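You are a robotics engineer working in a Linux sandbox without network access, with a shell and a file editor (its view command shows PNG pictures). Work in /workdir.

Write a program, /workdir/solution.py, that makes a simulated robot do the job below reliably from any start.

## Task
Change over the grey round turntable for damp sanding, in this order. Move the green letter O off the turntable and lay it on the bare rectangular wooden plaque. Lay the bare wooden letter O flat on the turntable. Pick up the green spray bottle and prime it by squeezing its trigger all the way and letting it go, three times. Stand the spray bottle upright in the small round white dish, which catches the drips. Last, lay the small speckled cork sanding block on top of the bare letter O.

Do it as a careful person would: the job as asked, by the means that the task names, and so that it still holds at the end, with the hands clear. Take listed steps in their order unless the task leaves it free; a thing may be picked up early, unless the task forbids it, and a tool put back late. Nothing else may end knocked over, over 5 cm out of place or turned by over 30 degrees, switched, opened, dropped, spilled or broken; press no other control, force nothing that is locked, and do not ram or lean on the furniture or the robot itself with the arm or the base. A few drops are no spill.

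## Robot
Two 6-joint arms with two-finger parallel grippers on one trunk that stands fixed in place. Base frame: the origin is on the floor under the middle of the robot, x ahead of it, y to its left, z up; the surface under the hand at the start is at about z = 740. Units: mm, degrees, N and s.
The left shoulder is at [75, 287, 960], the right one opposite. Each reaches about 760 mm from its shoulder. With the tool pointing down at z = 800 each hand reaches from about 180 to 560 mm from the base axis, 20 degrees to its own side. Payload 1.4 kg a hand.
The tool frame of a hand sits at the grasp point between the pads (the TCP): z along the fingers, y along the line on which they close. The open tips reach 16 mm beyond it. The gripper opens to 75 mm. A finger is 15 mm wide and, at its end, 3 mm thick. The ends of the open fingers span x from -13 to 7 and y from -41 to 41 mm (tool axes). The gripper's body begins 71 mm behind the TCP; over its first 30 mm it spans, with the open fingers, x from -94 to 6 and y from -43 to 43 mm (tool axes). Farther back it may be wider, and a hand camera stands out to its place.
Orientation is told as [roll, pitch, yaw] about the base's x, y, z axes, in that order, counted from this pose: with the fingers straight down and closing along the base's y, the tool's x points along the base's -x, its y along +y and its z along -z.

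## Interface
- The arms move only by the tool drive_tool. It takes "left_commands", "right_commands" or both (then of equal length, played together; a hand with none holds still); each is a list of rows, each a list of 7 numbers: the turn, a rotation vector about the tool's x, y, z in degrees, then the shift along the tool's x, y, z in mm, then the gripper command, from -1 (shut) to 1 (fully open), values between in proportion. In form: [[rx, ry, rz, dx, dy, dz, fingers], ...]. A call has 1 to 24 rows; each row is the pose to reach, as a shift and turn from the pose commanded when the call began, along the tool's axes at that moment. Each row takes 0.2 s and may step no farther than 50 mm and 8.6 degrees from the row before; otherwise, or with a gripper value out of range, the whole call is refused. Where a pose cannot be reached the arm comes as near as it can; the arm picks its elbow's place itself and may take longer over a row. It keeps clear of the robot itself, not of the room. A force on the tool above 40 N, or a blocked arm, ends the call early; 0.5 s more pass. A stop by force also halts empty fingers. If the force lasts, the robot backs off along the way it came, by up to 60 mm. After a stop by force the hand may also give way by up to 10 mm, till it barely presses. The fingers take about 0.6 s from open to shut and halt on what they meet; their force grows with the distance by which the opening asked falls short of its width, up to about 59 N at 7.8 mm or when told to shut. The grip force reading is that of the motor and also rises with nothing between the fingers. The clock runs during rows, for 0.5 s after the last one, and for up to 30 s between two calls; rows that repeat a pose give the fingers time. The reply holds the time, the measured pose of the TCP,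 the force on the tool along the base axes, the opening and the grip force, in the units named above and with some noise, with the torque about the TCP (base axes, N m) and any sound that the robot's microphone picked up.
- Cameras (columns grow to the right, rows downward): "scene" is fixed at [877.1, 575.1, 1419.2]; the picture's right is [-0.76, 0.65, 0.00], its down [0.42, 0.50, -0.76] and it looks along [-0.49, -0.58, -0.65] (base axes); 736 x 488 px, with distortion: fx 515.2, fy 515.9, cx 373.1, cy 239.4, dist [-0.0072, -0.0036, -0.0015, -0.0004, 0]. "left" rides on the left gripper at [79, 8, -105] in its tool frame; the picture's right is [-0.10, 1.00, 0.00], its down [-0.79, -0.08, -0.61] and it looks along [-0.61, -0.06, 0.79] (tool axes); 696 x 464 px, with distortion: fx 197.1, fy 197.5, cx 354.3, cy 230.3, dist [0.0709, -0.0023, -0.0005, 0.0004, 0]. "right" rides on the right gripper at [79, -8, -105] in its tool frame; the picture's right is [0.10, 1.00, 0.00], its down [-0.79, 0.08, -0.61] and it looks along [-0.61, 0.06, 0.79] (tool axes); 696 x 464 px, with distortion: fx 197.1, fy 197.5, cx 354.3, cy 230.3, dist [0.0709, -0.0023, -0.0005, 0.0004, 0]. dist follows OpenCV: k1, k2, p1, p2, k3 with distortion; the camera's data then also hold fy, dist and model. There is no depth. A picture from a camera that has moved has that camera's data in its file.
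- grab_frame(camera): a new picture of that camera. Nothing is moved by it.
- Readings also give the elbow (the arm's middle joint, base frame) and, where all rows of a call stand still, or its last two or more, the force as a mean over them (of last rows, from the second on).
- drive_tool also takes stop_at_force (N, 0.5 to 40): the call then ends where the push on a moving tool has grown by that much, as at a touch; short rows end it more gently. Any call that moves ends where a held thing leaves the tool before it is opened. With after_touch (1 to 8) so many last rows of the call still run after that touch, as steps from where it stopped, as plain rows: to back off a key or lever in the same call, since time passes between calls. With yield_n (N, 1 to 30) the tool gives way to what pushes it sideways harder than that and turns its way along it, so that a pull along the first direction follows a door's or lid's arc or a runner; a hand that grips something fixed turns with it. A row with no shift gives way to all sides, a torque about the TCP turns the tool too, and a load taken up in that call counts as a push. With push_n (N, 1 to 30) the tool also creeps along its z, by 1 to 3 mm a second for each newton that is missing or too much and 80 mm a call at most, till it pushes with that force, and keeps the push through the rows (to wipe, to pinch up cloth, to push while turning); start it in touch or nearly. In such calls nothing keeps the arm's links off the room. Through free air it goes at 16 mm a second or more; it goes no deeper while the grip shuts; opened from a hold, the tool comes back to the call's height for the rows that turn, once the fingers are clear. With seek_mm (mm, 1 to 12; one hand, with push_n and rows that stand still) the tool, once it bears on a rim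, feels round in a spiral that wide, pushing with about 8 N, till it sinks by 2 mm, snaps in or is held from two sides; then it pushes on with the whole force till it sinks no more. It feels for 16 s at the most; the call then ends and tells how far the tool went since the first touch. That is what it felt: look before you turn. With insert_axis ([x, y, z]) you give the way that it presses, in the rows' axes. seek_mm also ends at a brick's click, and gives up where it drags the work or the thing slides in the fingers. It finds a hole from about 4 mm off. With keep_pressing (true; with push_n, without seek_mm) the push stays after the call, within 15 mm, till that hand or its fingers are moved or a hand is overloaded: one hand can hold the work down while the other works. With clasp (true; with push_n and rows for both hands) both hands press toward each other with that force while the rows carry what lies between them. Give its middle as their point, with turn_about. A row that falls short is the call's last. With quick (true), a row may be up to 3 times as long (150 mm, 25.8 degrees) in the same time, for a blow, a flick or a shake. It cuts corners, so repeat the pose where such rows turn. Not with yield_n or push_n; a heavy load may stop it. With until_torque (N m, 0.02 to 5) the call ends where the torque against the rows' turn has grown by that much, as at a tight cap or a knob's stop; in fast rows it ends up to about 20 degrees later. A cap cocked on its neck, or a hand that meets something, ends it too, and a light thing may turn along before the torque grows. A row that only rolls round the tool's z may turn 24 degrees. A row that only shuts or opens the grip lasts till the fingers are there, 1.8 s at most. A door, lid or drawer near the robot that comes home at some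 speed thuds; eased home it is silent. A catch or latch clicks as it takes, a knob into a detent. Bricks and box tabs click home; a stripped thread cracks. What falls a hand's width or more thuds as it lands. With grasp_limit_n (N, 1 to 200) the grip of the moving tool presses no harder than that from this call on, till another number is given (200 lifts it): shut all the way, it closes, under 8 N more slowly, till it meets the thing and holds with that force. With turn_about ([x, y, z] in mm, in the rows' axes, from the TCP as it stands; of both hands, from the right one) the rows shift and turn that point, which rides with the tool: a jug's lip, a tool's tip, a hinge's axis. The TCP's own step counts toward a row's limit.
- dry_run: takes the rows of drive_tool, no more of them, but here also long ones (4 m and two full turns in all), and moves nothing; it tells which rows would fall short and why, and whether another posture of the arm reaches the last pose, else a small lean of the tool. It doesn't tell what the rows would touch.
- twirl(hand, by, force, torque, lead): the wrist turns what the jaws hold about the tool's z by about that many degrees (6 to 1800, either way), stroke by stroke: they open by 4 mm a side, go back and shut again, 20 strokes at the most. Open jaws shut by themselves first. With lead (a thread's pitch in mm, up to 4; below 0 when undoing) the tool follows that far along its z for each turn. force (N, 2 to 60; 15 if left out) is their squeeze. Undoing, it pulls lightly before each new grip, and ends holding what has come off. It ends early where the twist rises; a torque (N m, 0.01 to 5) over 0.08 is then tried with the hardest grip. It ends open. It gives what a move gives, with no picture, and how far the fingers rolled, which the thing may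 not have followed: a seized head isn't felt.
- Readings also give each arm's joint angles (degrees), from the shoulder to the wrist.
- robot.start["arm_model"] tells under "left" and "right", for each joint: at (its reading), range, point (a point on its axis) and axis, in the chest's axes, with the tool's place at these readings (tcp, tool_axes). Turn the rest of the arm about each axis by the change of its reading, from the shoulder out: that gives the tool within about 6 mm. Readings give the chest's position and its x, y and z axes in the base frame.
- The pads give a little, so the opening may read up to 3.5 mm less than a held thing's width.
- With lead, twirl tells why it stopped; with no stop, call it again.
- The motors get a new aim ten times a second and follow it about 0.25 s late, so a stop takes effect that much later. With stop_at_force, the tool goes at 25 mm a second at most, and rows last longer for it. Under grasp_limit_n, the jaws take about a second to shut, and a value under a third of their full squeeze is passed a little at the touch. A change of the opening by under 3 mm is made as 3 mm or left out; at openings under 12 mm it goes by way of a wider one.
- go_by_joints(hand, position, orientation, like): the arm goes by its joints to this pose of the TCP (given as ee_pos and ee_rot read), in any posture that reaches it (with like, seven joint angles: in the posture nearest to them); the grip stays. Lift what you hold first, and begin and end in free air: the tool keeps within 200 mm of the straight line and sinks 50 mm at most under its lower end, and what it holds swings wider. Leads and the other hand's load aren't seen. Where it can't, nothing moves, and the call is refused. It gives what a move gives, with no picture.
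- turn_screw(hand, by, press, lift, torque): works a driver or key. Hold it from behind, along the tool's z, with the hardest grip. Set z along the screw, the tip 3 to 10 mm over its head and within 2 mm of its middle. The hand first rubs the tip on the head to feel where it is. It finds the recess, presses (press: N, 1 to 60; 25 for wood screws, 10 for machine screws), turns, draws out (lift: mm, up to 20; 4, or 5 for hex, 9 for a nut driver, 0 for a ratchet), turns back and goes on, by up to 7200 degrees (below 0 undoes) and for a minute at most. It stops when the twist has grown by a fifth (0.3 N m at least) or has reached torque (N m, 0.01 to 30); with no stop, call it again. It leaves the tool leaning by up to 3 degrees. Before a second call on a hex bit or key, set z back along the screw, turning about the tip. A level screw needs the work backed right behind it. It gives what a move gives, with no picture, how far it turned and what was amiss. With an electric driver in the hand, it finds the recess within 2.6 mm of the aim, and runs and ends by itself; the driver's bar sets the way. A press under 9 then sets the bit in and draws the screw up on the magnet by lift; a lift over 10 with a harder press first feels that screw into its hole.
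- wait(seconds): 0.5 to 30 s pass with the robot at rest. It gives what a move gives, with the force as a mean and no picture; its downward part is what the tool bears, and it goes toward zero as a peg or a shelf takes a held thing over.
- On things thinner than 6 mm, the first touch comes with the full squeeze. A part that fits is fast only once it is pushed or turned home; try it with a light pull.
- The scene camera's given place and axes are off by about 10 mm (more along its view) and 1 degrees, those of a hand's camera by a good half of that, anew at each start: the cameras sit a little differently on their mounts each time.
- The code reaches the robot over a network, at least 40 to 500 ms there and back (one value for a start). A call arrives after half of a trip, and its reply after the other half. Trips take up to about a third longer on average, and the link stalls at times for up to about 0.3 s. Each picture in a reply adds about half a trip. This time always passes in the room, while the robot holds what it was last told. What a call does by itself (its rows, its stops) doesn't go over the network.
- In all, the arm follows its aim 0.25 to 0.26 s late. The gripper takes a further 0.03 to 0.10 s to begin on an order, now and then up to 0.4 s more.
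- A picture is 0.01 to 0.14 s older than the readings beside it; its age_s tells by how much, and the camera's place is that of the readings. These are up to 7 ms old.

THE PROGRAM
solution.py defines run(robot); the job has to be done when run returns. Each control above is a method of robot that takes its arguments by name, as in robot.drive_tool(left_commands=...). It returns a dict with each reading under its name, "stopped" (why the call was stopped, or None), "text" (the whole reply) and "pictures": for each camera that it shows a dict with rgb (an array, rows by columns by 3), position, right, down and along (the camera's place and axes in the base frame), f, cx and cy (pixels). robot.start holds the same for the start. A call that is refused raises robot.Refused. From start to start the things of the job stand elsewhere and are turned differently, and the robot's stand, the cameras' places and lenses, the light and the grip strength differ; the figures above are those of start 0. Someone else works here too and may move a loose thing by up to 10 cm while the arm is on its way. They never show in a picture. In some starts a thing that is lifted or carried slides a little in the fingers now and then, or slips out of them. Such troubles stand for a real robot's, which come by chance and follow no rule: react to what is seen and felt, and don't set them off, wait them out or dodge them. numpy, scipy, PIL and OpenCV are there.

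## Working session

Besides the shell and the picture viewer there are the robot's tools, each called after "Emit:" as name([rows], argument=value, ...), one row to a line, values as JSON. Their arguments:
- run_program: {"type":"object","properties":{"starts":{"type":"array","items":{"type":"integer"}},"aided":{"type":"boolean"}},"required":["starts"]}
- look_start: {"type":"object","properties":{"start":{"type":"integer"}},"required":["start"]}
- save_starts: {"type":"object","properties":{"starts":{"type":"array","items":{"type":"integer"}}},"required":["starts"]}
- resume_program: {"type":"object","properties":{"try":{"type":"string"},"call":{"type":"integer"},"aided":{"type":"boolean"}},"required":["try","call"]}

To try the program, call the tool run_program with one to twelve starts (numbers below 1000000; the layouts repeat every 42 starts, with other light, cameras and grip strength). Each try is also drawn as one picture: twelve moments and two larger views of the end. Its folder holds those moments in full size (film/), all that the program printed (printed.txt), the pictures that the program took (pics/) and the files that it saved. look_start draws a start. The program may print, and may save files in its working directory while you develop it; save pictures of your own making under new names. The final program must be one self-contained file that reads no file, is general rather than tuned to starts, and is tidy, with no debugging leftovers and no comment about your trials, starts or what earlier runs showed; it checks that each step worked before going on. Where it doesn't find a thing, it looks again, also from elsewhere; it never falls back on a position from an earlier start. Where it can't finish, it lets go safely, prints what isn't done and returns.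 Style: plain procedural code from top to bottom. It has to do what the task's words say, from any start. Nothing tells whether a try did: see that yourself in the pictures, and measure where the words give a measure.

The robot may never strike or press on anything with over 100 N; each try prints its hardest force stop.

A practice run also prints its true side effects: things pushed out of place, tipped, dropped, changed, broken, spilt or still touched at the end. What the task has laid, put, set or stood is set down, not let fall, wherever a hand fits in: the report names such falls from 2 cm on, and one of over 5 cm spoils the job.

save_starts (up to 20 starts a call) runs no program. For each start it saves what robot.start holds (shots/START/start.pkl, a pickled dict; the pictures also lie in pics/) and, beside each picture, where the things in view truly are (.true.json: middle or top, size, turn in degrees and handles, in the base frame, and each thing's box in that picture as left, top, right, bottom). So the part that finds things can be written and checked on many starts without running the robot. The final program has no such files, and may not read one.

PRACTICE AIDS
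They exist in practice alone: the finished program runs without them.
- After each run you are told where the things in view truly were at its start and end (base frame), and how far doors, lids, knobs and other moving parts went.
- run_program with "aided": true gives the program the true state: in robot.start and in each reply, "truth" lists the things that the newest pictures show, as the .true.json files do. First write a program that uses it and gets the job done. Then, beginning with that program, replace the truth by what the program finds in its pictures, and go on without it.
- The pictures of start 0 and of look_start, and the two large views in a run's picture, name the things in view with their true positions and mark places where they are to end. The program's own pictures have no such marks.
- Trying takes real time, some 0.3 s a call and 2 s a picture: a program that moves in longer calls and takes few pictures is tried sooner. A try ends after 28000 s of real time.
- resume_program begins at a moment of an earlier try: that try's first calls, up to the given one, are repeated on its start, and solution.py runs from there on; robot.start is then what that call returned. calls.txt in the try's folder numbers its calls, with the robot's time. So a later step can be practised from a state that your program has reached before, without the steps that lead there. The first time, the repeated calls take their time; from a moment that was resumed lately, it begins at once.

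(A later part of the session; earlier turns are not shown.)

Emit:
run_program(starts=[2048,2049,2050,2051,2052,2053,2054,2055,2056,2057,3024,3025])

```text
start 2048: the program ran to its end; ended at 398 s after 230 calls; force stops 0; side effects: none; picture: runs/053_start2048/film.png
truly, at the start (base frame, mm): ring letter middle [571.0, 364.0, 813.0], turned 33.0 degrees; bare plaque middle [627.0, 510.0, 749.0], turned -177.0 degrees; bare oh letter middle [493.0, 82.0, 755.0], turned 91.0 degrees; banding wheel top top [590.0, 360.0, 798.0], turned -90.0 degrees; water mister middle [251.0, 450.0, 852.0], turned -129.0 degrees; small spray bottle trigger middle [271.0, 473.0, 920.0], turned to -0.0 degrees (shut 0.0, open 20.0); mixing dish middle [280.0, 601.0, 754.0], turned -76.0 degrees; sanding block middle [262.0, 282.0, 755.0], turned 48.0 degrees; stencilled tee letter middle [465.0, -51.0, 755.0], turned -90.0 degrees; mosaic letter middle [468.0, -177.0, 755.0], turned -90.0 degrees; banding wheel head middle [590.0, 360.0, 792.0], turned to -0.0 degrees (shut 0.0, open 360.0); banding wheel middle [590.0, 360.0, 762.0], turned -90.0 degrees; stencilled serif letter middle [363.0, -343.0, 755.0], turned -90.0 degrees
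truly, at the end (base frame, mm): ring letter middle [629.0, 532.0, 773.0], turned 82.0 degrees; bare plaque middle [627.0, 510.0, 749.0], turned -177.0 degrees; bare oh letter middle [591.0, 361.0, 813.0], turned 94.0 degrees; water mister middle [290.0, 600.0, 862.0], turned -174.0 degrees; small spray bottle trigger middle [321.0, 602.0, 929.0], turned to -0.0 degrees (shut 0.0, open 20.0); mixing dish middle [281.0, 601.0, 754.0], turned -77.0 degrees; sanding block middle [583.0, 362.0, 844.0], turned 123.0 degrees; stencilled serif letter middle [363.0, -343.0, 755.0], turned -90.0 degrees; daisy letter middle [488.0, -476.0, 758.0], turned -90.0 degrees; flowered mug middle [561.0, -645.0, 791.0], turned -154.0 degrees; patterned dish middle [302.0, -814.0, 750.0], turned 166.0 degrees; tub lid middle [554.0, -340.0, 789.0], turned -144.0 degrees
truly, parts that move: small spray bottle trigger turns from 0 (shut) to 20 (open) degrees: -0 at the start, -0 to 20 on the way, -0 at the end; banding wheel head turns from 0 (shut) to 360 (open) degrees: -0 at the start, -0 to 2.5 on the way, 2.5 at the end
The turntable is changed over.

start 2049: the program ran to its end; ended at 383 s after 225 calls; force stops 0; side effects: none; picture: runs/053_start2049/film.png
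truly, at the start (base frame, mm): ring letter middle [538.0, 332.0, 813.0], turned 43.0 degrees; bare plaque middle [510.0, 501.0, 749.0], turned -7.0 degrees; bare oh letter middle [368.0, 83.0, 755.0], turned 11.0 degrees; banding wheel top top [540.0, 310.0, 798.0], turned -90.0 degrees; water mister middle [202.0, 466.0, 852.0], turned 1.0 degrees; small spray bottle trigger middle [171.0, 465.0, 920.0], turned to -0.0 degrees (shut 0.0, open 20.0); mixing dish middle [286.0, 662.0, 754.0], turned 137.0 degrees; sanding block middle [328.0, 283.0, 755.0], turned -162.0 degrees; mosaic letter middle [418.0, -227.0, 755.0], turned -90.0 degrees; tub lid middle [504.0, -389.0, 789.0], turned -144.0 degrees; stencilled serif letter middle [313.0, -393.0, 755.0], turned -90.0 degrees; filler tub middle [504.0, -389.0, 765.0], turned -144.0 degrees; filler crumb middle [269.0, -348.0, 741.0], turned -90.0 degrees; stencilled tee letter middle [415.0, -101.0, 755.0], turned -90.0 degrees; daisy letter middle [438.0, -526.0, 758.0], turned -90.0 degrees; jar lid middle [667.0, -216.0, 819.0], turned -155.0 degrees
truly, at the end (base frame, mm): ring letter middle [508.0, 502.0, 773.0], turned 84.0 degrees; bare plaque middle [510.0, 501.0, 749.0], turned -6.0 degrees; bare oh letter middle [537.0, 310.0, 813.0], turned 73.0 degrees; water mister middle [281.0, 656.0, 862.0], turned 32.0 degrees; small spray bottle trigger middle [256.0, 638.0, 929.0], turned to -0.0 degrees (shut 0.0, open 20.0); mixing dish middle [287.0, 663.0, 754.0], turned 137.0 degrees; sanding block middle [537.0, 310.0, 844.0], turned 162.0 degrees; stencilled serif letter middle [313.0, -393.0, 755.0], turned -90.0 degrees; daisy letter middle [438.0, -526.0, 758.0], turned -90.0 degrees; tub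 lid middle [504.0, -389.0, 789.0], turned -144.0 degrees; bare aitch letter middle [490.0, 635.0, 755.0], turned -93.0 degrees; filler tub middle [504.0, -389.0, 765.0], turned -144.0 degrees; flowered mug middle [511.0, -695.0, 791.0], turned -154.0 degrees; mosaic letter middle [418.0, -227.0, 755.0], turned -90.0 degrees; banding wheel head middle [540.0, 310.0, 792.0], turned to 0.7 degrees (shut 0.0, open 360.0)
truly, parts that move: small spray bottle trigger turns from 0 (shut) to 20 (open) degrees: -0 at the start, -0 to 20 on the way, -0 at the end; banding wheel head turns from 0 (shut) to 360 (open) degrees: -0 at the start, -0 to 0.7 on the way, 0.7 at the end
The turntable is changed over.

start 2050: the program ran to its end; ended at 681 s after 326 calls; force stops 0; side effects: none; picture: runs/053_start2050/film.png
truly, at the start (base frame, mm): ring letter middle [615.0, -147.0, 813.0], turned -172.0 degrees; bare plaque middle [728.0, -44.0, 749.0], turned -63.0 degrees; bare oh letter middle [397.0, -115.0, 755.0], turned 167.0 degrees; banding wheel top top [601.0, -163.0, 798.0], turned -135.0 degrees; water mister middle [470.0, 178.0, 852.0], turned -33.0 degrees; small spray bottle trigger middle [444.0, 194.0, 920.0], turned to -0.0 degrees (shut 0.0, open 20.0); mixing dish middle [610.0, 245.0, 754.0], turned -46.0 degrees; sanding block middle [293.0, 12.0, 755.0], turned -128.0 degrees; stencilled tee letter middle [222.0, -365.0, 755.0], turned -135.0 degrees; banding wheel head middle [601.0, -163.0, 792.0], turned to 0.0 degrees (shut 0.0, open 360.0); banding wheel middle [601.0, -163.0, 762.0], turned -135.0 degrees; mosaic letter middle [135.0, -457.0, 755.0], turned -135.0 degrees
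truly, at the end (base frame, mm): ring letter middle [716.0, -2.0, 773.0], turned 110.0 degrees; bare plaque middle [730.0, -45.0, 749.0], turned -64.0 degrees; bare oh letter middle [601.0, -164.0, 813.0], turned 137.0 degrees; water mister middle [600.0, 247.0, 861.0], turned -2.0 degrees; small spray bottle trigger middle [569.0, 249.0, 929.0], turned to -0.0 degrees (shut 0.0, open 20.0); mixing dish middle [609.0, 245.0, 754.0], turned -45.0 degrees; sanding block middle [603.0, -163.0, 844.0], turned -135.0 degrees; jar lid middle [319.0, -624.0, 819.0], turned 160.0 degrees; sage paint jar middle [319.0, -624.0, 782.0], turned 160.0 degrees; mosaic letter middle [135.0, -457.0, 755.0], turned -135.0 degrees; tub lid middle [81.0, -632.0, 789.0], turned 171.0 degrees; stencilled tee letter middle [222.0, -365.0, 755.0], turned -135.0 degrees; filler tub middle [81.0, -632.0, 765.0], turned 171.0 degrees; black paintbrush middle [263.0, -789.0, 829.0], turned -174.0 degrees; jar lid middle [114.0, -775.0, 805.0], turned -142.0 degrees; grey paintbrush middle [457.0, -532.0, 746.0], turned -57.0 degrees
truly, parts that move: small spray bottle trigger turns from 0 (shut) to 20 (open) degrees: -0 at the start, -0 to 20 on the way, -0 at the end; banding wheel head turns from 0 (shut) to 360 (open) degrees: 0 at the start, -4.4 to 0 on the way, -3.8 at the end
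The turntable is changed over.

start 2051: the program ran to its end; ended at 466 s after 232 calls; force stops 0; side effects: none; picture: runs/053_start2051/film.png
truly, at the start (base frame, mm): ring letter middle [617.0, 11.0, 813.0], turned 93.0 degrees; bare plaque middle [602.0, 169.0, 749.0], turned 5.0 degrees; bare oh letter middle [578.0, -240.0, 755.0], turned 29.0 degrees; banding wheel top top [640.0, 10.0, 798.0], turned -90.0 degrees; water mister middle [295.0, 70.0, 852.0], turned -24.0 degrees; small spray bottle trigger middle [267.0, 83.0, 920.0], turned to -0.0 degrees (shut 0.0, open 20.0); mixing dish middle [404.0, 292.0, 754.0], turned 18.0 degrees; sanding block middle [320.0, -106.0, 755.0], turned 117.0 degrees; banding wheel head middle [640.0, 10.0, 792.0], turned to -0.0 degrees (shut 0.0, open 360.0); bare aitch letter middle [590.0, 335.0, 755.0], turned -93.0 degrees; stencilled tee letter middle [515.0, -401.0, 755.0], turned -90.0 degrees; banding wheel middle [640.0, 10.0, 762.0], turned -90.0 degrees
truly, at the end (base frame, mm): ring letter middle [605.0, 181.0, 773.0], turned 95.0 degrees; bare plaque middle [603.0, 169.0, 749.0], turned 5.0 degrees; bare oh letter middle [642.0, 10.0, 813.0], turned 101.0 degrees; water mister middle [394.0, 294.0, 861.0], turned 2.0 degrees; mixing dish middle [404.0, 292.0, 754.0], turned 18.0 degrees; sanding block middle [649.0, 8.0, 844.0], turned 160.0 degrees; stencilled serif letter middle [413.0, -693.0, 755.0], turned -90.0 degrees; mosaic letter middle [518.0, -527.0, 755.0], turned -90.0 degrees; stencilled tee letter middle [515.0, -401.0, 755.0], turned -90.0 degrees; bare ell letter middle [590.0, 478.0, 755.0], turned -90.0 degrees
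truly, parts that move: small spray bottle trigger turns from 0 (shut) to 20 (open) degrees: -0 at the start, -0 to 20 on the way, -0 at the end; banding wheel head turns from 0 (shut) to 360 (open) degrees: -0 at the start, -0 to 2.5 on the way, 2.2 at the end
The turntable is changed over.

start 2052: the program ran to its end; ended at 497 s after 316 calls; force stops 0; side effects: none; picture: runs/053_start2052/film.png
truly, at the start (base frame, mm): ring letter middle [299.0, -587.0, 813.0], turned -38.0 degrees; bare plaque middle [510.0, -560.0, 749.0], turned -90.0 degrees; bare oh letter middle [98.0, -514.0, 755.0], turned 173.0 degrees; banding wheel top top [310.0, -590.0, 798.0], turned 180.0 degrees; water mister middle [390.0, -383.0, 852.0], turned 128.0 degrees; small spray bottle trigger middle [409.0, -407.0, 920.0], turned to -0.0 degrees (shut 0.0, open 20.0); mixing dish middle [603.0, -374.0, 754.0], turned -4.0 degrees; sanding block middle [268.0, -229.0, 755.0], turned -153.0 degrees; banding wheel head middle [310.0, -590.0, 792.0], turned to -0.0 degrees (shut 0.0, open 360.0)
truly, at the end (base frame, mm): ring letter middle [510.0, -559.0, 773.0], turned 0.0 degrees; bare plaque middle [510.0, -560.0, 749.0], turned -90.0 degrees; bare oh letter middle [312.0, -590.0, 813.0], turned 154.0 degrees; water mister middle [611.0, -375.0, 862.0], turned 177.0 degrees; small spray bottle trigger middle [642.0, -377.0, 929.0], turned to -0.0 degrees (shut 0.0, open 20.0); mixing dish middle [602.0, -374.0, 754.0], turned -4.0 degrees; sanding block middle [311.0, -590.0, 844.0], turned -131.0 degrees; banding wheel head middle [311.0, -590.0, 792.0], turned to -40.4 degrees (shut 0.0, open 360.0); banding wheel middle [311.0, -590.0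, 762.0], turned -180.0 degrees; plain mint letter middle [320.0, -805.0, 755.0], turned -100.0 degrees; stencilled tee letter middle [-101.0, -465.0, 755.0], turned 180.0 degrees
truly, parts that move: small spray bottle trigger turns from 0 (shut) to 20 (open) degrees: -0 at the start, -0 to 20 on the way, -0 at the end; banding wheel head turns from 0 (shut) to 360 (open) degrees: -0 at the start, -42.6 to -0 on the way, -40.4 at the end
Trouble: the bare O slipped out of the right hand
Trouble: the bottle has to be held in another way
Trouble: the bottle slipped out of the right hand
The turntable is changed over.

start 2053: the program ran to its end; ended at 640 s after 388 calls; force stops 0; side effects: none; picture: runs/053_start2053/film.png
truly, at the start (base frame, mm): ring letter middle [631.0, -230.0, 813.0], turned -129.0 degrees; bare plaque middle [726.0, -80.0, 749.0], turned 137.0 degrees; bare oh letter middle [277.0, -153.0, 755.0], turned -44.0 degrees; banding wheel top top [636.0, -198.0, 798.0], turned -135.0 degrees; water mister middle [595.0, 51.0, 852.0], turned 163.0 degrees; small spray bottle trigger middle [624.0, 42.0, 920.0], turned to -0.0 degrees (shut 0.0, open 20.0); mixing dish middle [738.0, 222.0, 754.0], turned 171.0 degrees; sanding block middle [442.0, -91.0, 755.0], turned -21.0 degrees; mosaic letter middle [171.0, -492.0, 755.0], turned -135.0 degrees; stencilled tee letter middle [258.0, -400.0, 755.0], turned -135.0 degrees; jar lid middle [355.0, -659.0, 819.0], turned 160.0 degrees; tub lid middle [117.0, -667.0, 789.0], turned 171.0 degrees; sage paint jar middle [355.0, -659.0, 782.0], turned 160.0 degrees; filler tub middle [117.0, -667.0, 765.0], turned 171.0 degrees; stencilled serif letter middle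 [-21.0, -535.0, 755.0], turned -135.0 degrees; grey paintbrush middle [492.0, -567.0, 746.0], turned -57.0 degrees
truly, at the end (base frame, mm): ring letter middle [734.0, -34.0, 773.0], turned -79.0 degrees; bare plaque middle [730.0, -82.0, 749.0], turned 136.0 degrees; bare oh letter middle [637.0, -197.0, 813.0], turned -96.0 degrees; water mister middle [747.0, 221.0, 862.0], turned 173.0 degrees; small spray bottle trigger middle [778.0, 217.0, 930.0], turned to -0.0 degrees (shut 0.0, open 20.0); mixing dish middle [739.0, 222.0, 754.0], turned 171.0 degrees; sanding block middle [644.0, -197.0, 844.0], turned -2.0 degrees; jar lid middle [355.0, -659.0, 819.0], turned 160.0 degrees; mosaic letter middle [171.0, -492.0, 755.0], turned -135.0 degrees; stencilled tee letter middle [258.0, -400.0, 755.0], turned -135.0 degrees; tub lid middle [117.0, -667.0, 789.0], turned 171.0 degrees; sage paint jar middle [355.0, -659.0, 782.0], turned 160.0 degrees; filler tub middle [117.0, -667.0, 765.0], turned 171.0 degrees; stencilled serif letter middle [-21.0, -535.0, 755.0], turned -135.0 degrees; black paintbrush middle [298.0, -824.0, 829.0], turned -174.0 degrees; jar lid middle [149.0, -810.0, 805.0], turned -142.0 degrees
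truly, parts that move: small spray bottle trigger turns from 0 (shut) to 20 (open) degrees: -0 at the start, -0 to 20 on the way, -0 at the end; banding wheel head turns from 0 (shut) to 360 (open) degrees: 0 at the start, -2.3 to 0 on the way, -1 at the end; glue gun trigger turns from 0 (shut) to 22 (open) degrees: -0 at the start, -0 to -0 on the way, -0 at the end
Trouble: the block is not where it was
The turntable is changed over.

start 2054: the program ran to its end; ended at 494 s after 249 calls; force stops 0; side effects: none; picture: runs/053_start2054/film.png
truly, at the start (base frame, mm): ring letter middle [573.0, -228.0, 813.0], turned 49.0 degrees; bare plaque middle [695.0, -90.0, 749.0], turned -28.0 degrees; bare oh letter middle [345.0, -204.0, 755.0], turned 112.0 degrees; banding wheel top top [601.0, -233.0, 798.0], turned -135.0 degrees; water mister middle [414.0, 78.0, 852.0], turned -23.0 degrees; small spray bottle trigger middle [385.0, 90.0, 920.0], turned to -0.0 degrees (shut 0.0, open 20.0); mixing dish middle [575.0, 94.0, 754.0], turned 117.0 degrees; sanding block middle [433.0, -93.0, 755.0], turned 132.0 degrees; stencilled tee letter middle [222.0, -436.0, 755.0], turned -135.0 degrees; banding wheel head middle [601.0, -233.0, 792.0], turned to -0.0 degrees (shut 0.0, open 360.0); banding wheel middle [601.0, -233.0, 762.0], turned -135.0 degrees
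truly, at the end (base frame, mm): ring letter middle [692.0, -74.0, 773.0], turned 82.0 degrees; bare plaque middle [696.0, -89.0, 749.0], turned -29.0 degrees; bare oh letter middle [602.0, -235.0, 813.0], turned 119.0 degrees; banding wheel top top [601.0, -233.0, 798.0], turned -135.0 degrees; water mister middle [567.0, 97.0, 861.0], turned -19.0 degrees; small spray bottle trigger middle [538.0, 106.0, 929.0], turned to -0.0 degrees (shut 0.0, open 20.0); mixing dish middle [576.0, 94.0, 754.0], turned 117.0 degrees; sanding block middle [603.0, -234.0, 844.0], turned -151.0 degrees; stencilled tee letter middle [222.0, -436.0, 755.0], turned -135.0 degrees; jar lid middle [319.0, -695.0, 819.0], turned 160.0 degrees; mosaic letter middle [135.0, -527.0, 755.0], turned -135.0 degrees; sage paint jar middle [319.0, -695.0, 782.0], turned 160.0 degrees; tub lid middle [81.0, -703.0, 789.0], turned 171.0 degrees; filler tub middle [81.0, -703.0, 765.0], turned 171.0 degrees; grey paintbrush middle [457.0, -603.0, 746.0], turned -57.0 degrees; stencilled serif letter middle [-57.0, -570.0, 755.0], turned -135.0 degrees
truly, parts that move: small spray bottle trigger turns from 0 (shut) to 20 (open) degrees: -0 at the start, -0 to 20 on the way, -0 at the end; banding wheel head turns from 0 (shut) to 360 (open) degrees: -0 at the start, -2 to 0.9 on the way, -0.3 at the end
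Trouble: the green O slipped out of the right hand
The turntable is changed over.

start 2055: the program ran to its end; ended at 520 s after 308 calls; force stops 0; side effects: none; picture: runs/053_start2055/film.png
truly, at the start (base frame, mm): ring letter middle [570.0, 328.0, 813.0], turned -171.0 degrees; bare plaque middle [560.0, 510.0, 749.0], turned 0.0 degrees; bare oh letter middle [561.0, 91.0, 755.0], turned -108.0 degrees; banding wheel top top [590.0, 310.0, 798.0], turned -90.0 degrees; water mister middle [424.0, 335.0, 852.0], turned 177.0 degrees; small spray bottle trigger middle [455.0, 334.0, 920.0], turned to -0.0 degrees (shut 0.0, open 20.0); mixing dish middle [344.0, 523.0, 754.0], turned 163.0 degrees; sanding block middle [291.0, 321.0, 755.0], turned 172.0 degrees; stencilled serif letter middle [363.0, -393.0, 755.0], turned -90.0 degrees; mosaic letter middle [468.0, -227.0, 755.0], turned -90.0 degrees; filler crumb middle [319.0, -348.0, 741.0], turned -90.0 degrees; tub lid middle [554.0, -389.0, 789.0], turned -144.0 degrees; filler tub middle [554.0, -389.0, 765.0], turned -144.0 degrees; stencilled tee letter middle [465.0, -101.0, 755.0], turned -90.0 degrees; daisy letter middle [488.0, -526.0, 758.0], turned -90.0 degrees; jar lid middle [678.0, -467.0, 805.0], turned -97.0 degrees
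truly, at the end (base frame, mm): ring letter middle [561.0, 510.0, 773.0], turned -89.0 degrees; bare plaque middle [560.0, 510.0, 749.0], turned 0.0 degrees; bare oh letter middle [593.0, 309.0, 813.0], turned -107.0 degrees; water mister middle [353.0, 519.0, 862.0], turned 168.0 degrees; small spray bottle trigger middle [382.0, 511.0, 930.0], turned to -0.0 degrees (shut 0.0, open 20.0); mixing dish middle [346.0, 522.0, 754.0], turned 162.0 degrees; sanding block middle [597.0, 308.0, 844.0], turned 160.0 degrees; stencilled serif letter middle [363.0, -393.0, 755.0], turned -90.0 degrees; daisy letter middle [488.0, -526.0, 758.0], turned -90.0 degrees; tub lid middle [554.0, -389.0, 789.0], turned -144.0 degrees; bare aitch letter middle [540.0, 635.0, 755.0], turned -93.0 degrees; flowered mug middle [561.0, -695.0, 791.0], turned -154.0 degrees; filler tub middle [554.0, -389.0, 765.0], turned -144.0 degrees
truly, parts that move: small spray bottle trigger turns from 0 (shut) to 20 (open) degrees: -0 at the start, -0 to 20 on the way, -0 at the end; banding wheel head turns from 0 (shut) to 360 (open) degrees: -0 at the start, -0 to 8.6 on the way, 8.6 at the end
Trouble: the block is not where it was
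The turntable is changed over.

start 2056: the program ran to its end; ended at 514 s after 256 calls; force stops 0; side effects: none; picture: runs/053_start2056/film.png
truly, at the start (base frame, mm): ring letter middle [502.0, 321.0, 813.0], turned 2.0 degrees; bare plaque middle [604.0, 499.0, 749.0], turned 8.0 degrees; bare oh letter middle [446.0, 51.0, 755.0], turned 64.0 degrees; banding wheel top top [540.0, 310.0, 798.0], turned -90.0 degrees; water mister middle [256.0, 402.0, 852.0], turned -167.0 degrees; small spray bottle trigger middle [286.0, 409.0, 920.0], turned to -0.0 degrees (shut 0.0, open 20.0); mixing dish middle [184.0, 646.0, 754.0], turned 179.0 degrees; sanding block middle [304.0, 215.0, 755.0], turned 86.0 degrees; stencilled tee letter middle [415.0, -101.0, 755.0], turned -90.0 degrees; banding wheel head middle [540.0, 310.0, 792.0], turned to -0.0 degrees (shut 0.0, open 360.0); banding wheel middle [540.0, 310.0, 762.0], turned -90.0 degrees; mosaic letter middle [418.0, -227.0, 755.0], turned -90.0 degrees; filler crumb middle [269.0, -348.0, 741.0], turned -90.0 degrees; bare aitch letter middle [490.0, 635.0, 755.0], turned -93.0 degrees
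truly, at the end (base frame, mm): ring letter middle [604.0, 499.0, 773.0], turned 99.0 degrees; bare plaque middle [604.0, 499.0, 749.0], turned 8.0 degrees; bare oh letter middle [543.0, 311.0, 813.0], turned 70.0 degrees; water mister middle [192.0, 648.0, 862.0], turned -160.0 degrees; small spray bottle trigger middle [221.0, 657.0, 930.0], turned to -0.0 degrees (shut 0.0, open 20.0); mixing dish middle [185.0, 646.0, 754.0], turned 179.0 degrees; sanding block middle [544.0, 312.0, 844.0], turned 160.0 degrees; stencilled serif letter middle [313.0, -393.0, 755.0], turned -90.0 degrees; daisy letter middle [438.0, -526.0, 758.0], turned -90.0 degrees; tub lid middle [504.0, -389.0, 789.0], turned -144.0 degrees; bare aitch letter middle [490.0, 635.0, 755.0], turned -93.0 degrees; filler tub middle [504.0, -389.0, 765.0], turned -144.0 degrees; flowered mug middle [511.0, -695.0, 791.0], turned -154.0 degrees; mosaic letter middle [418.0, -227.0, 755.0], turned -90.0 degrees; banding wheel head middle [540.0, 310.0, 792.0], turned to 2.7 degrees (shut 0.0, open 360.0)
truly, parts that move: small spray bottle trigger turns from 0 (shut) to 20 (open) degrees: -0 at the start, -0 to 20 on the way, -0 at the end; banding wheel head turns from 0 (shut) to 360 (open) degrees: -0 at the start, -0 to 2.7 on the way, 2.7 at the end
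The turntable is changed over.

start 2057: the program ran to its end; ended at 457 s after 231 calls; force stops 0; side effects: none; picture: runs/053_start2057/film.png
truly, at the start (base frame, mm): ring letter middle [559.0, 292.0, 813.0], turned 161.0 degrees; bare plaque middle [591.0, 490.0, 749.0], turned 0.0 degrees; bare oh letter middle [365.0, 95.0, 755.0], turned -163.0 degrees; banding wheel top top [540.0, 310.0, 798.0], turned -90.0 degrees; water mister middle [207.0, 432.0, 852.0], turned -81.0 degrees; small spray bottle trigger middle [202.0, 463.0, 920.0], turned to -0.0 degrees (shut 0.0, open 20.0); mixing dish middle [341.0, 519.0, 754.0], turned 4.0 degrees; sanding block middle [311.0, 300.0, 755.0], turned 154.0 degrees; stencilled tee letter middle [415.0, -101.0, 755.0], turned -90.0 degrees; mosaic letter middle [418.0, -227.0, 755.0], turned -90.0 degrees; banding wheel head middle [540.0, 310.0, 792.0], turned to 0.0 degrees (shut 0.0, open 360.0); banding wheel middle [540.0, 310.0, 762.0], turned -90.0 degrees; filler crumb middle [269.0, -348.0, 741.0], turned -90.0 degrees
truly, at the end (base frame, mm): ring letter middle [593.0, 490.0, 773.0], turned 90.0 degrees; bare plaque middle [591.0, 490.0, 749.0], turned 0.0 degrees; bare oh letter middle [539.0, 310.0, 813.0], turned -21.0 degrees; banding wheel top top [540.0, 310.0, 798.0], turned -89.0 degrees; water mister middle [351.0, 518.0, 862.0], turned 180.0 degrees; small spray bottle trigger middle [381.0, 517.0, 930.0], turned to -0.0 degrees (shut 0.0, open 20.0); mixing dish middle [343.0, 519.0, 754.0], turned 4.0 degrees; sanding block middle [541.0, 312.0, 844.0], turned -123.0 degrees; stencilled serif letter middle [313.0, -393.0, 755.0], turned -90.0 degrees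; daisy letter middle [438.0, -526.0, 758.0], turned -90.0 degrees; tub lid middle [504.0, -389.0, 789.0], turned -144.0 degrees; bare aitch letter middle [490.0, 635.0, 755.0], turned -93.0 degrees; filler tub middle [504.0, -389.0, 765.0], turned -144.0 degrees; flowered mug middle [511.0, -695.0, 791.0], turned -154.0 degrees; mosaic letter middle [418.0, -227.0, 755.0], turned -90.0 degrees; banding wheel head middle [540.0, 310.0, 792.0], turned to 1.0 degrees (shut 0.0, open 360.0)
truly, parts that move: small spray bottle trigger turns from 0 (shut) to 20 (open) degrees: -0 at the start, -0 to 20 on the way, -0 at the end; banding wheel head turns from 0 (shut) to 360 (open) degrees: 0 at the start, -0.1 to 1.1 on the way, 1 at the end
Trouble: the bare O is not where it was
The turntable is changed over.

start 3024: the program ran to its end; ended at 528 s after 263 calls; force stops 0; side effects: none; picture: runs/053_start3024/film.png
truly, at the start (base frame, mm): ring letter middle [608.0, -172.0, 813.0], turned 1.0 degrees; bare plaque middle [688.0, -22.0, 749.0], turned -38.0 degrees; bare oh letter middle [337.0, -218.0, 755.0], turned 6.0 degrees; banding wheel top top [601.0, -163.0, 798.0], turned -135.0 degrees; water mister middle [524.0, 80.0, 852.0], turned 149.0 degrees; small spray bottle trigger middle [550.0, 64.0, 920.0], turned to -0.0 degrees (shut 0.0, open 20.0); mixing dish middle [591.0, 282.0, 754.0], turned -137.0 degrees; sanding block middle [311.0, -3.0, 755.0], turned 140.0 degrees; stencilled tee letter middle [222.0, -365.0, 755.0], turned -135.0 degrees; banding wheel head middle [601.0, -163.0, 792.0], turned to 0.0 degrees (shut 0.0, open 360.0); banding wheel middle [601.0, -163.0, 762.0], turned -135.0 degrees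; mosaic letter middle [135.0, -457.0, 755.0], turned -135.0 degrees
truly, at the end (base frame, mm): ring letter middle [696.0, 4.0, 773.0], turned -63.0 degrees; bare plaque middle [688.0, -22.0, 749.0], turned -38.0 degrees; bare oh letter middle [601.0, -163.0, 813.0], turned -51.0 degrees; banding wheel top top [601.0, -163.0, 798.0], turned -141.0 degrees; water mister middle [599.0, 280.0, 861.0], turned 165.0 degrees; small spray bottle trigger middle [629.0, 273.0, 929.0], turned to -0.0 degrees (shut 0.0, open 20.0); mixing dish middle [590.0, 282.0, 754.0], turned -137.0 degrees; sanding block middle [599.0, -163.0, 844.0], turned 39.0 degrees; jar lid middle [319.0, -624.0, 819.0], turned 160.0 degrees; sage paint jar middle [319.0, -624.0, 782.0], turned 160.0 degrees; mosaic letter middle [135.0, -457.0, 755.0], turned -135.0 degrees; stencilled tee letter middle [222.0, -365.0, 755.0], turned -135.0 degrees; tub lid middle [81.0, -632.0, 789.0], turned 171.0 degrees; filler tub middle [81.0, -632.0, 765.0], turned 171.0 degrees; black paintbrush middle [263.0, -789.0, 829.0], turned -174.0 degrees; grey paintbrush middle [457.0, -532.0, 746.0], turned -57.0 degrees
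truly, parts that move: small spray bottle trigger turns from 0 (shut) to 20 (open) degrees: -0 at the start, -0 to 20 on the way, -0 at the end; banding wheel head turns from 0 (shut) to 360 (open) degrees: 0 at the start, -6.2 to 0 on the way, -6.2 at the end
Trouble: the fingers did not get round the trigger
The turntable is changed over.

start 3025: the program ran to its end; ended at 465 s after 288 calls; force stops 0; side effects: none; picture: runs/053_start3025/film.png
truly, at the start (base frame, mm): ring letter middle [626.0, 18.0, 813.0], turned -170.0 degrees; bare plaque middle [670.0, 169.0, 749.0], turned 9.0 degrees; bare oh letter middle [507.0, -190.0, 755.0], turned -83.0 degrees; banding wheel top top [640.0, 10.0, 798.0], turned -90.0 degrees; water mister middle [445.0, 97.0, 852.0], turned 96.0 degrees; small spray bottle trigger middle [448.0, 67.0, 920.0], turned to -0.0 degrees (shut 0.0, open 20.0); mixing dish middle [419.0, 363.0, 754.0], turned 143.0 degrees; sanding block middle [293.0, -114.0, 755.0], turned 82.0 degrees; banding wheel head middle [640.0, 10.0, 792.0], turned to -0.0 degrees (shut 0.0, open 360.0); banding wheel middle [640.0, 10.0, 762.0], turned -90.0 degrees; stencilled tee letter middle [515.0, -401.0, 755.0], turned -90.0 degrees; bare aitch letter middle [590.0, 335.0, 755.0], turned -93.0 degrees
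truly, at the end (base frame, mm): ring letter middle [677.0, 188.0, 773.0], turned -116.0 degrees; bare plaque middle [671.0, 169.0, 749.0], turned 9.0 degrees; bare oh letter middle [641.0, 9.0, 813.0], turned -84.0 degrees; banding wheel top top [640.0, 10.0, 798.0], turned -79.0 degrees; water mister middle [429.0, 365.0, 861.0], turned -179.0 degrees; small spray bottle trigger middle [461.0, 367.0, 929.0], turned to -0.0 degrees (shut 0.0, open 20.0); mixing dish middle [419.0, 363.0, 754.0], turned 143.0 degrees; sanding block middle [648.0, 7.0, 844.0], turned 163.0 degrees; stencilled serif letter middle [413.0, -693.0, 755.0], turned -90.0 degrees; mosaic letter middle [518.0, -527.0, 755.0], turned -90.0 degrees; stencilled tee letter middle [515.0, -401.0, 755.0], turned -90.0 degrees
truly, parts that move: small spray bottle trigger turns from 0 (shut) to 20 (open) degrees: -0 at the start, -0 to 20 on the way, -0 at the end; banding wheel head turns from 0 (shut) to 360 (open) degrees: -0 at the start, -0 to 10.9 on the way, 10.8 at the end; glue gun trigger turns from 0 (shut) to 22 (open) degrees: -0 at the start, -0 to -0 on the way, -0 at the end
The turntable is changed over.
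```

View /workdir/runs/053_start2052/film.png

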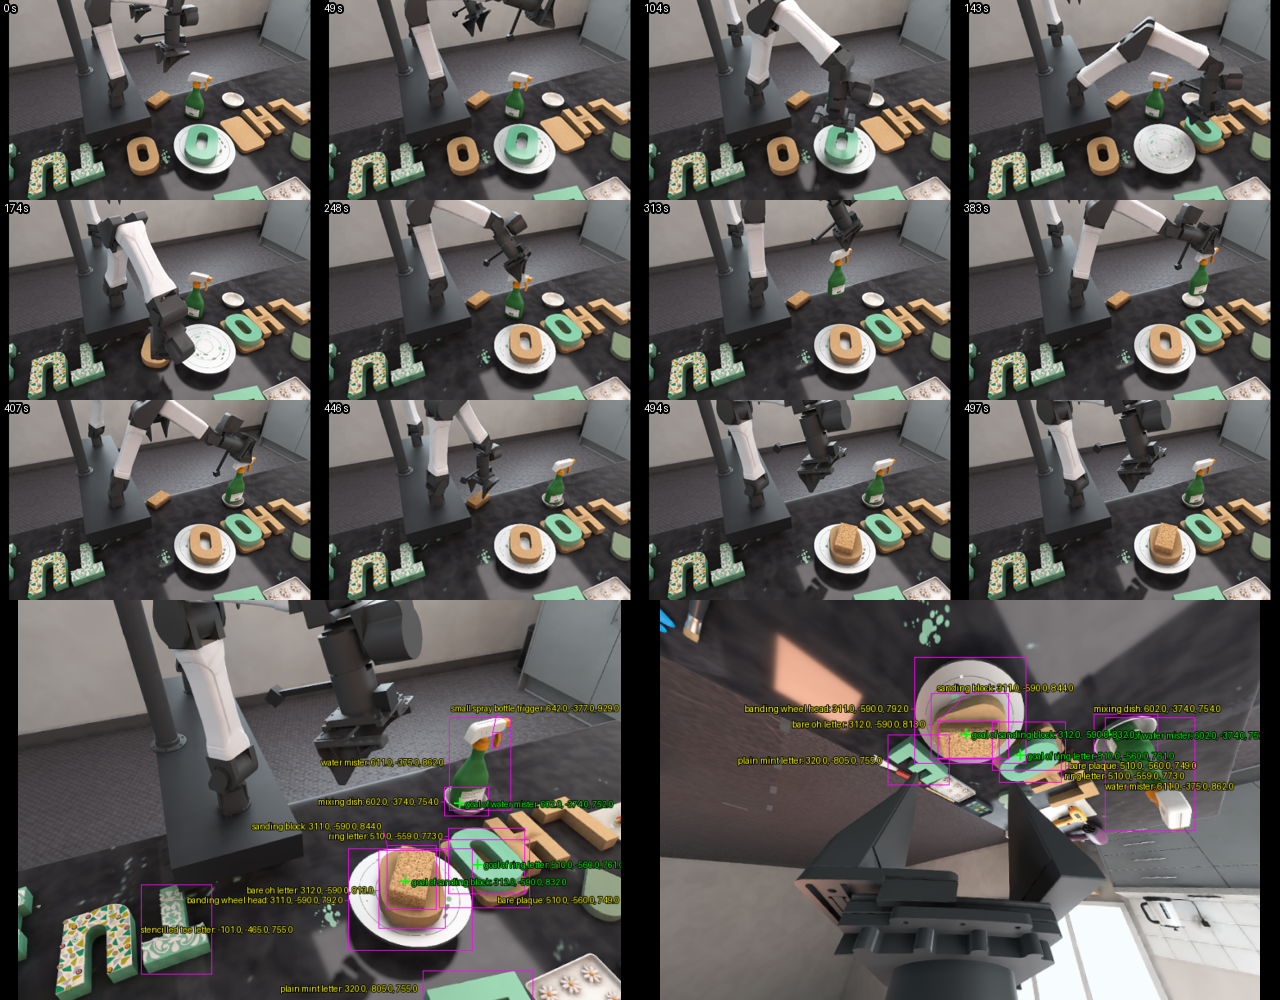

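```bash
cd /workdir; ls runs/053_start2052/pics | grep png | tr '\n' ' '; cat runs/053_start2052/printed.txt; ls runs/053_start2052
```

```text
000_left.png 000_right.png 000_scene.png 007_left.png 013_right.png 019_left.png 024_right.png 029_left.png 034_scene.png 037_scene.png 048_right.png 052_right.png 059_right.png 064_right.png 067_scene.png 070_right.png 078_right.png 081_scene.png 083_scene.png 090_right.png 093_right.png 099_right.png 104_scene.png 109_right.png 113_right.png 119_right.png 124_right.png 126_scene.png 129_right.png 137_right.png 139_scene.png 141_scene.png 146_right.png 152_right.png 155_right.png 162_scene.png 166_scene.png 171_left.png 175_left.png 190_left.png 198_scene.png 200_scene.png 203_scene.png 210_right.png 212_scene.png 217_right.png 220_right.png 226_scene.png 231_right.png 233_scene.png 236_right.png 250_scene.png 263_scene.png 265_scene.png 273_scene.png 275_left.png 281_scene.png 283_left.png 289_left.png 294_right.png 296_scene.png 298_scene.png 307_right.png 311_right.png 317_right.png 321_right.png 323_scene.png 326_right.png 333_right.png 335_scene.png 340_scene.png 342_scene.png 344_scene.png 346_scene.png Trouble: the bare O slipped out of the right hand
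Trouble: the bottle has to be held in another way
Trouble: the bottle slipped out of the right hand
The turntable is changed over.
calls.txt
film
film.png
pics
printed.txt
solution.py
```

```bash
cd /workdir; python - <<'E'
import cv2,numpy as np
ims=[]
for k in ('037','067','081','083','104','126','139','141','298','323','335','346'):
    im=cv2.imread(f'runs/053_start2052/pics/{k}_scene.png')[270:470,290:570]; im=cv2.resize(im,None,fx=1.4,fy=1.4,interpolation=cv2.INTER_CUBIC)
    cv2.putText(im,k,(5,20),0,0.7,(0,255,255),2); ims.append(im)
cv2.imwrite('/tmp/a.png',np.vstack([np.hstack(ims[i:i+4]) for i in (0,4,8)]))
E
```

```text
(no output)
```

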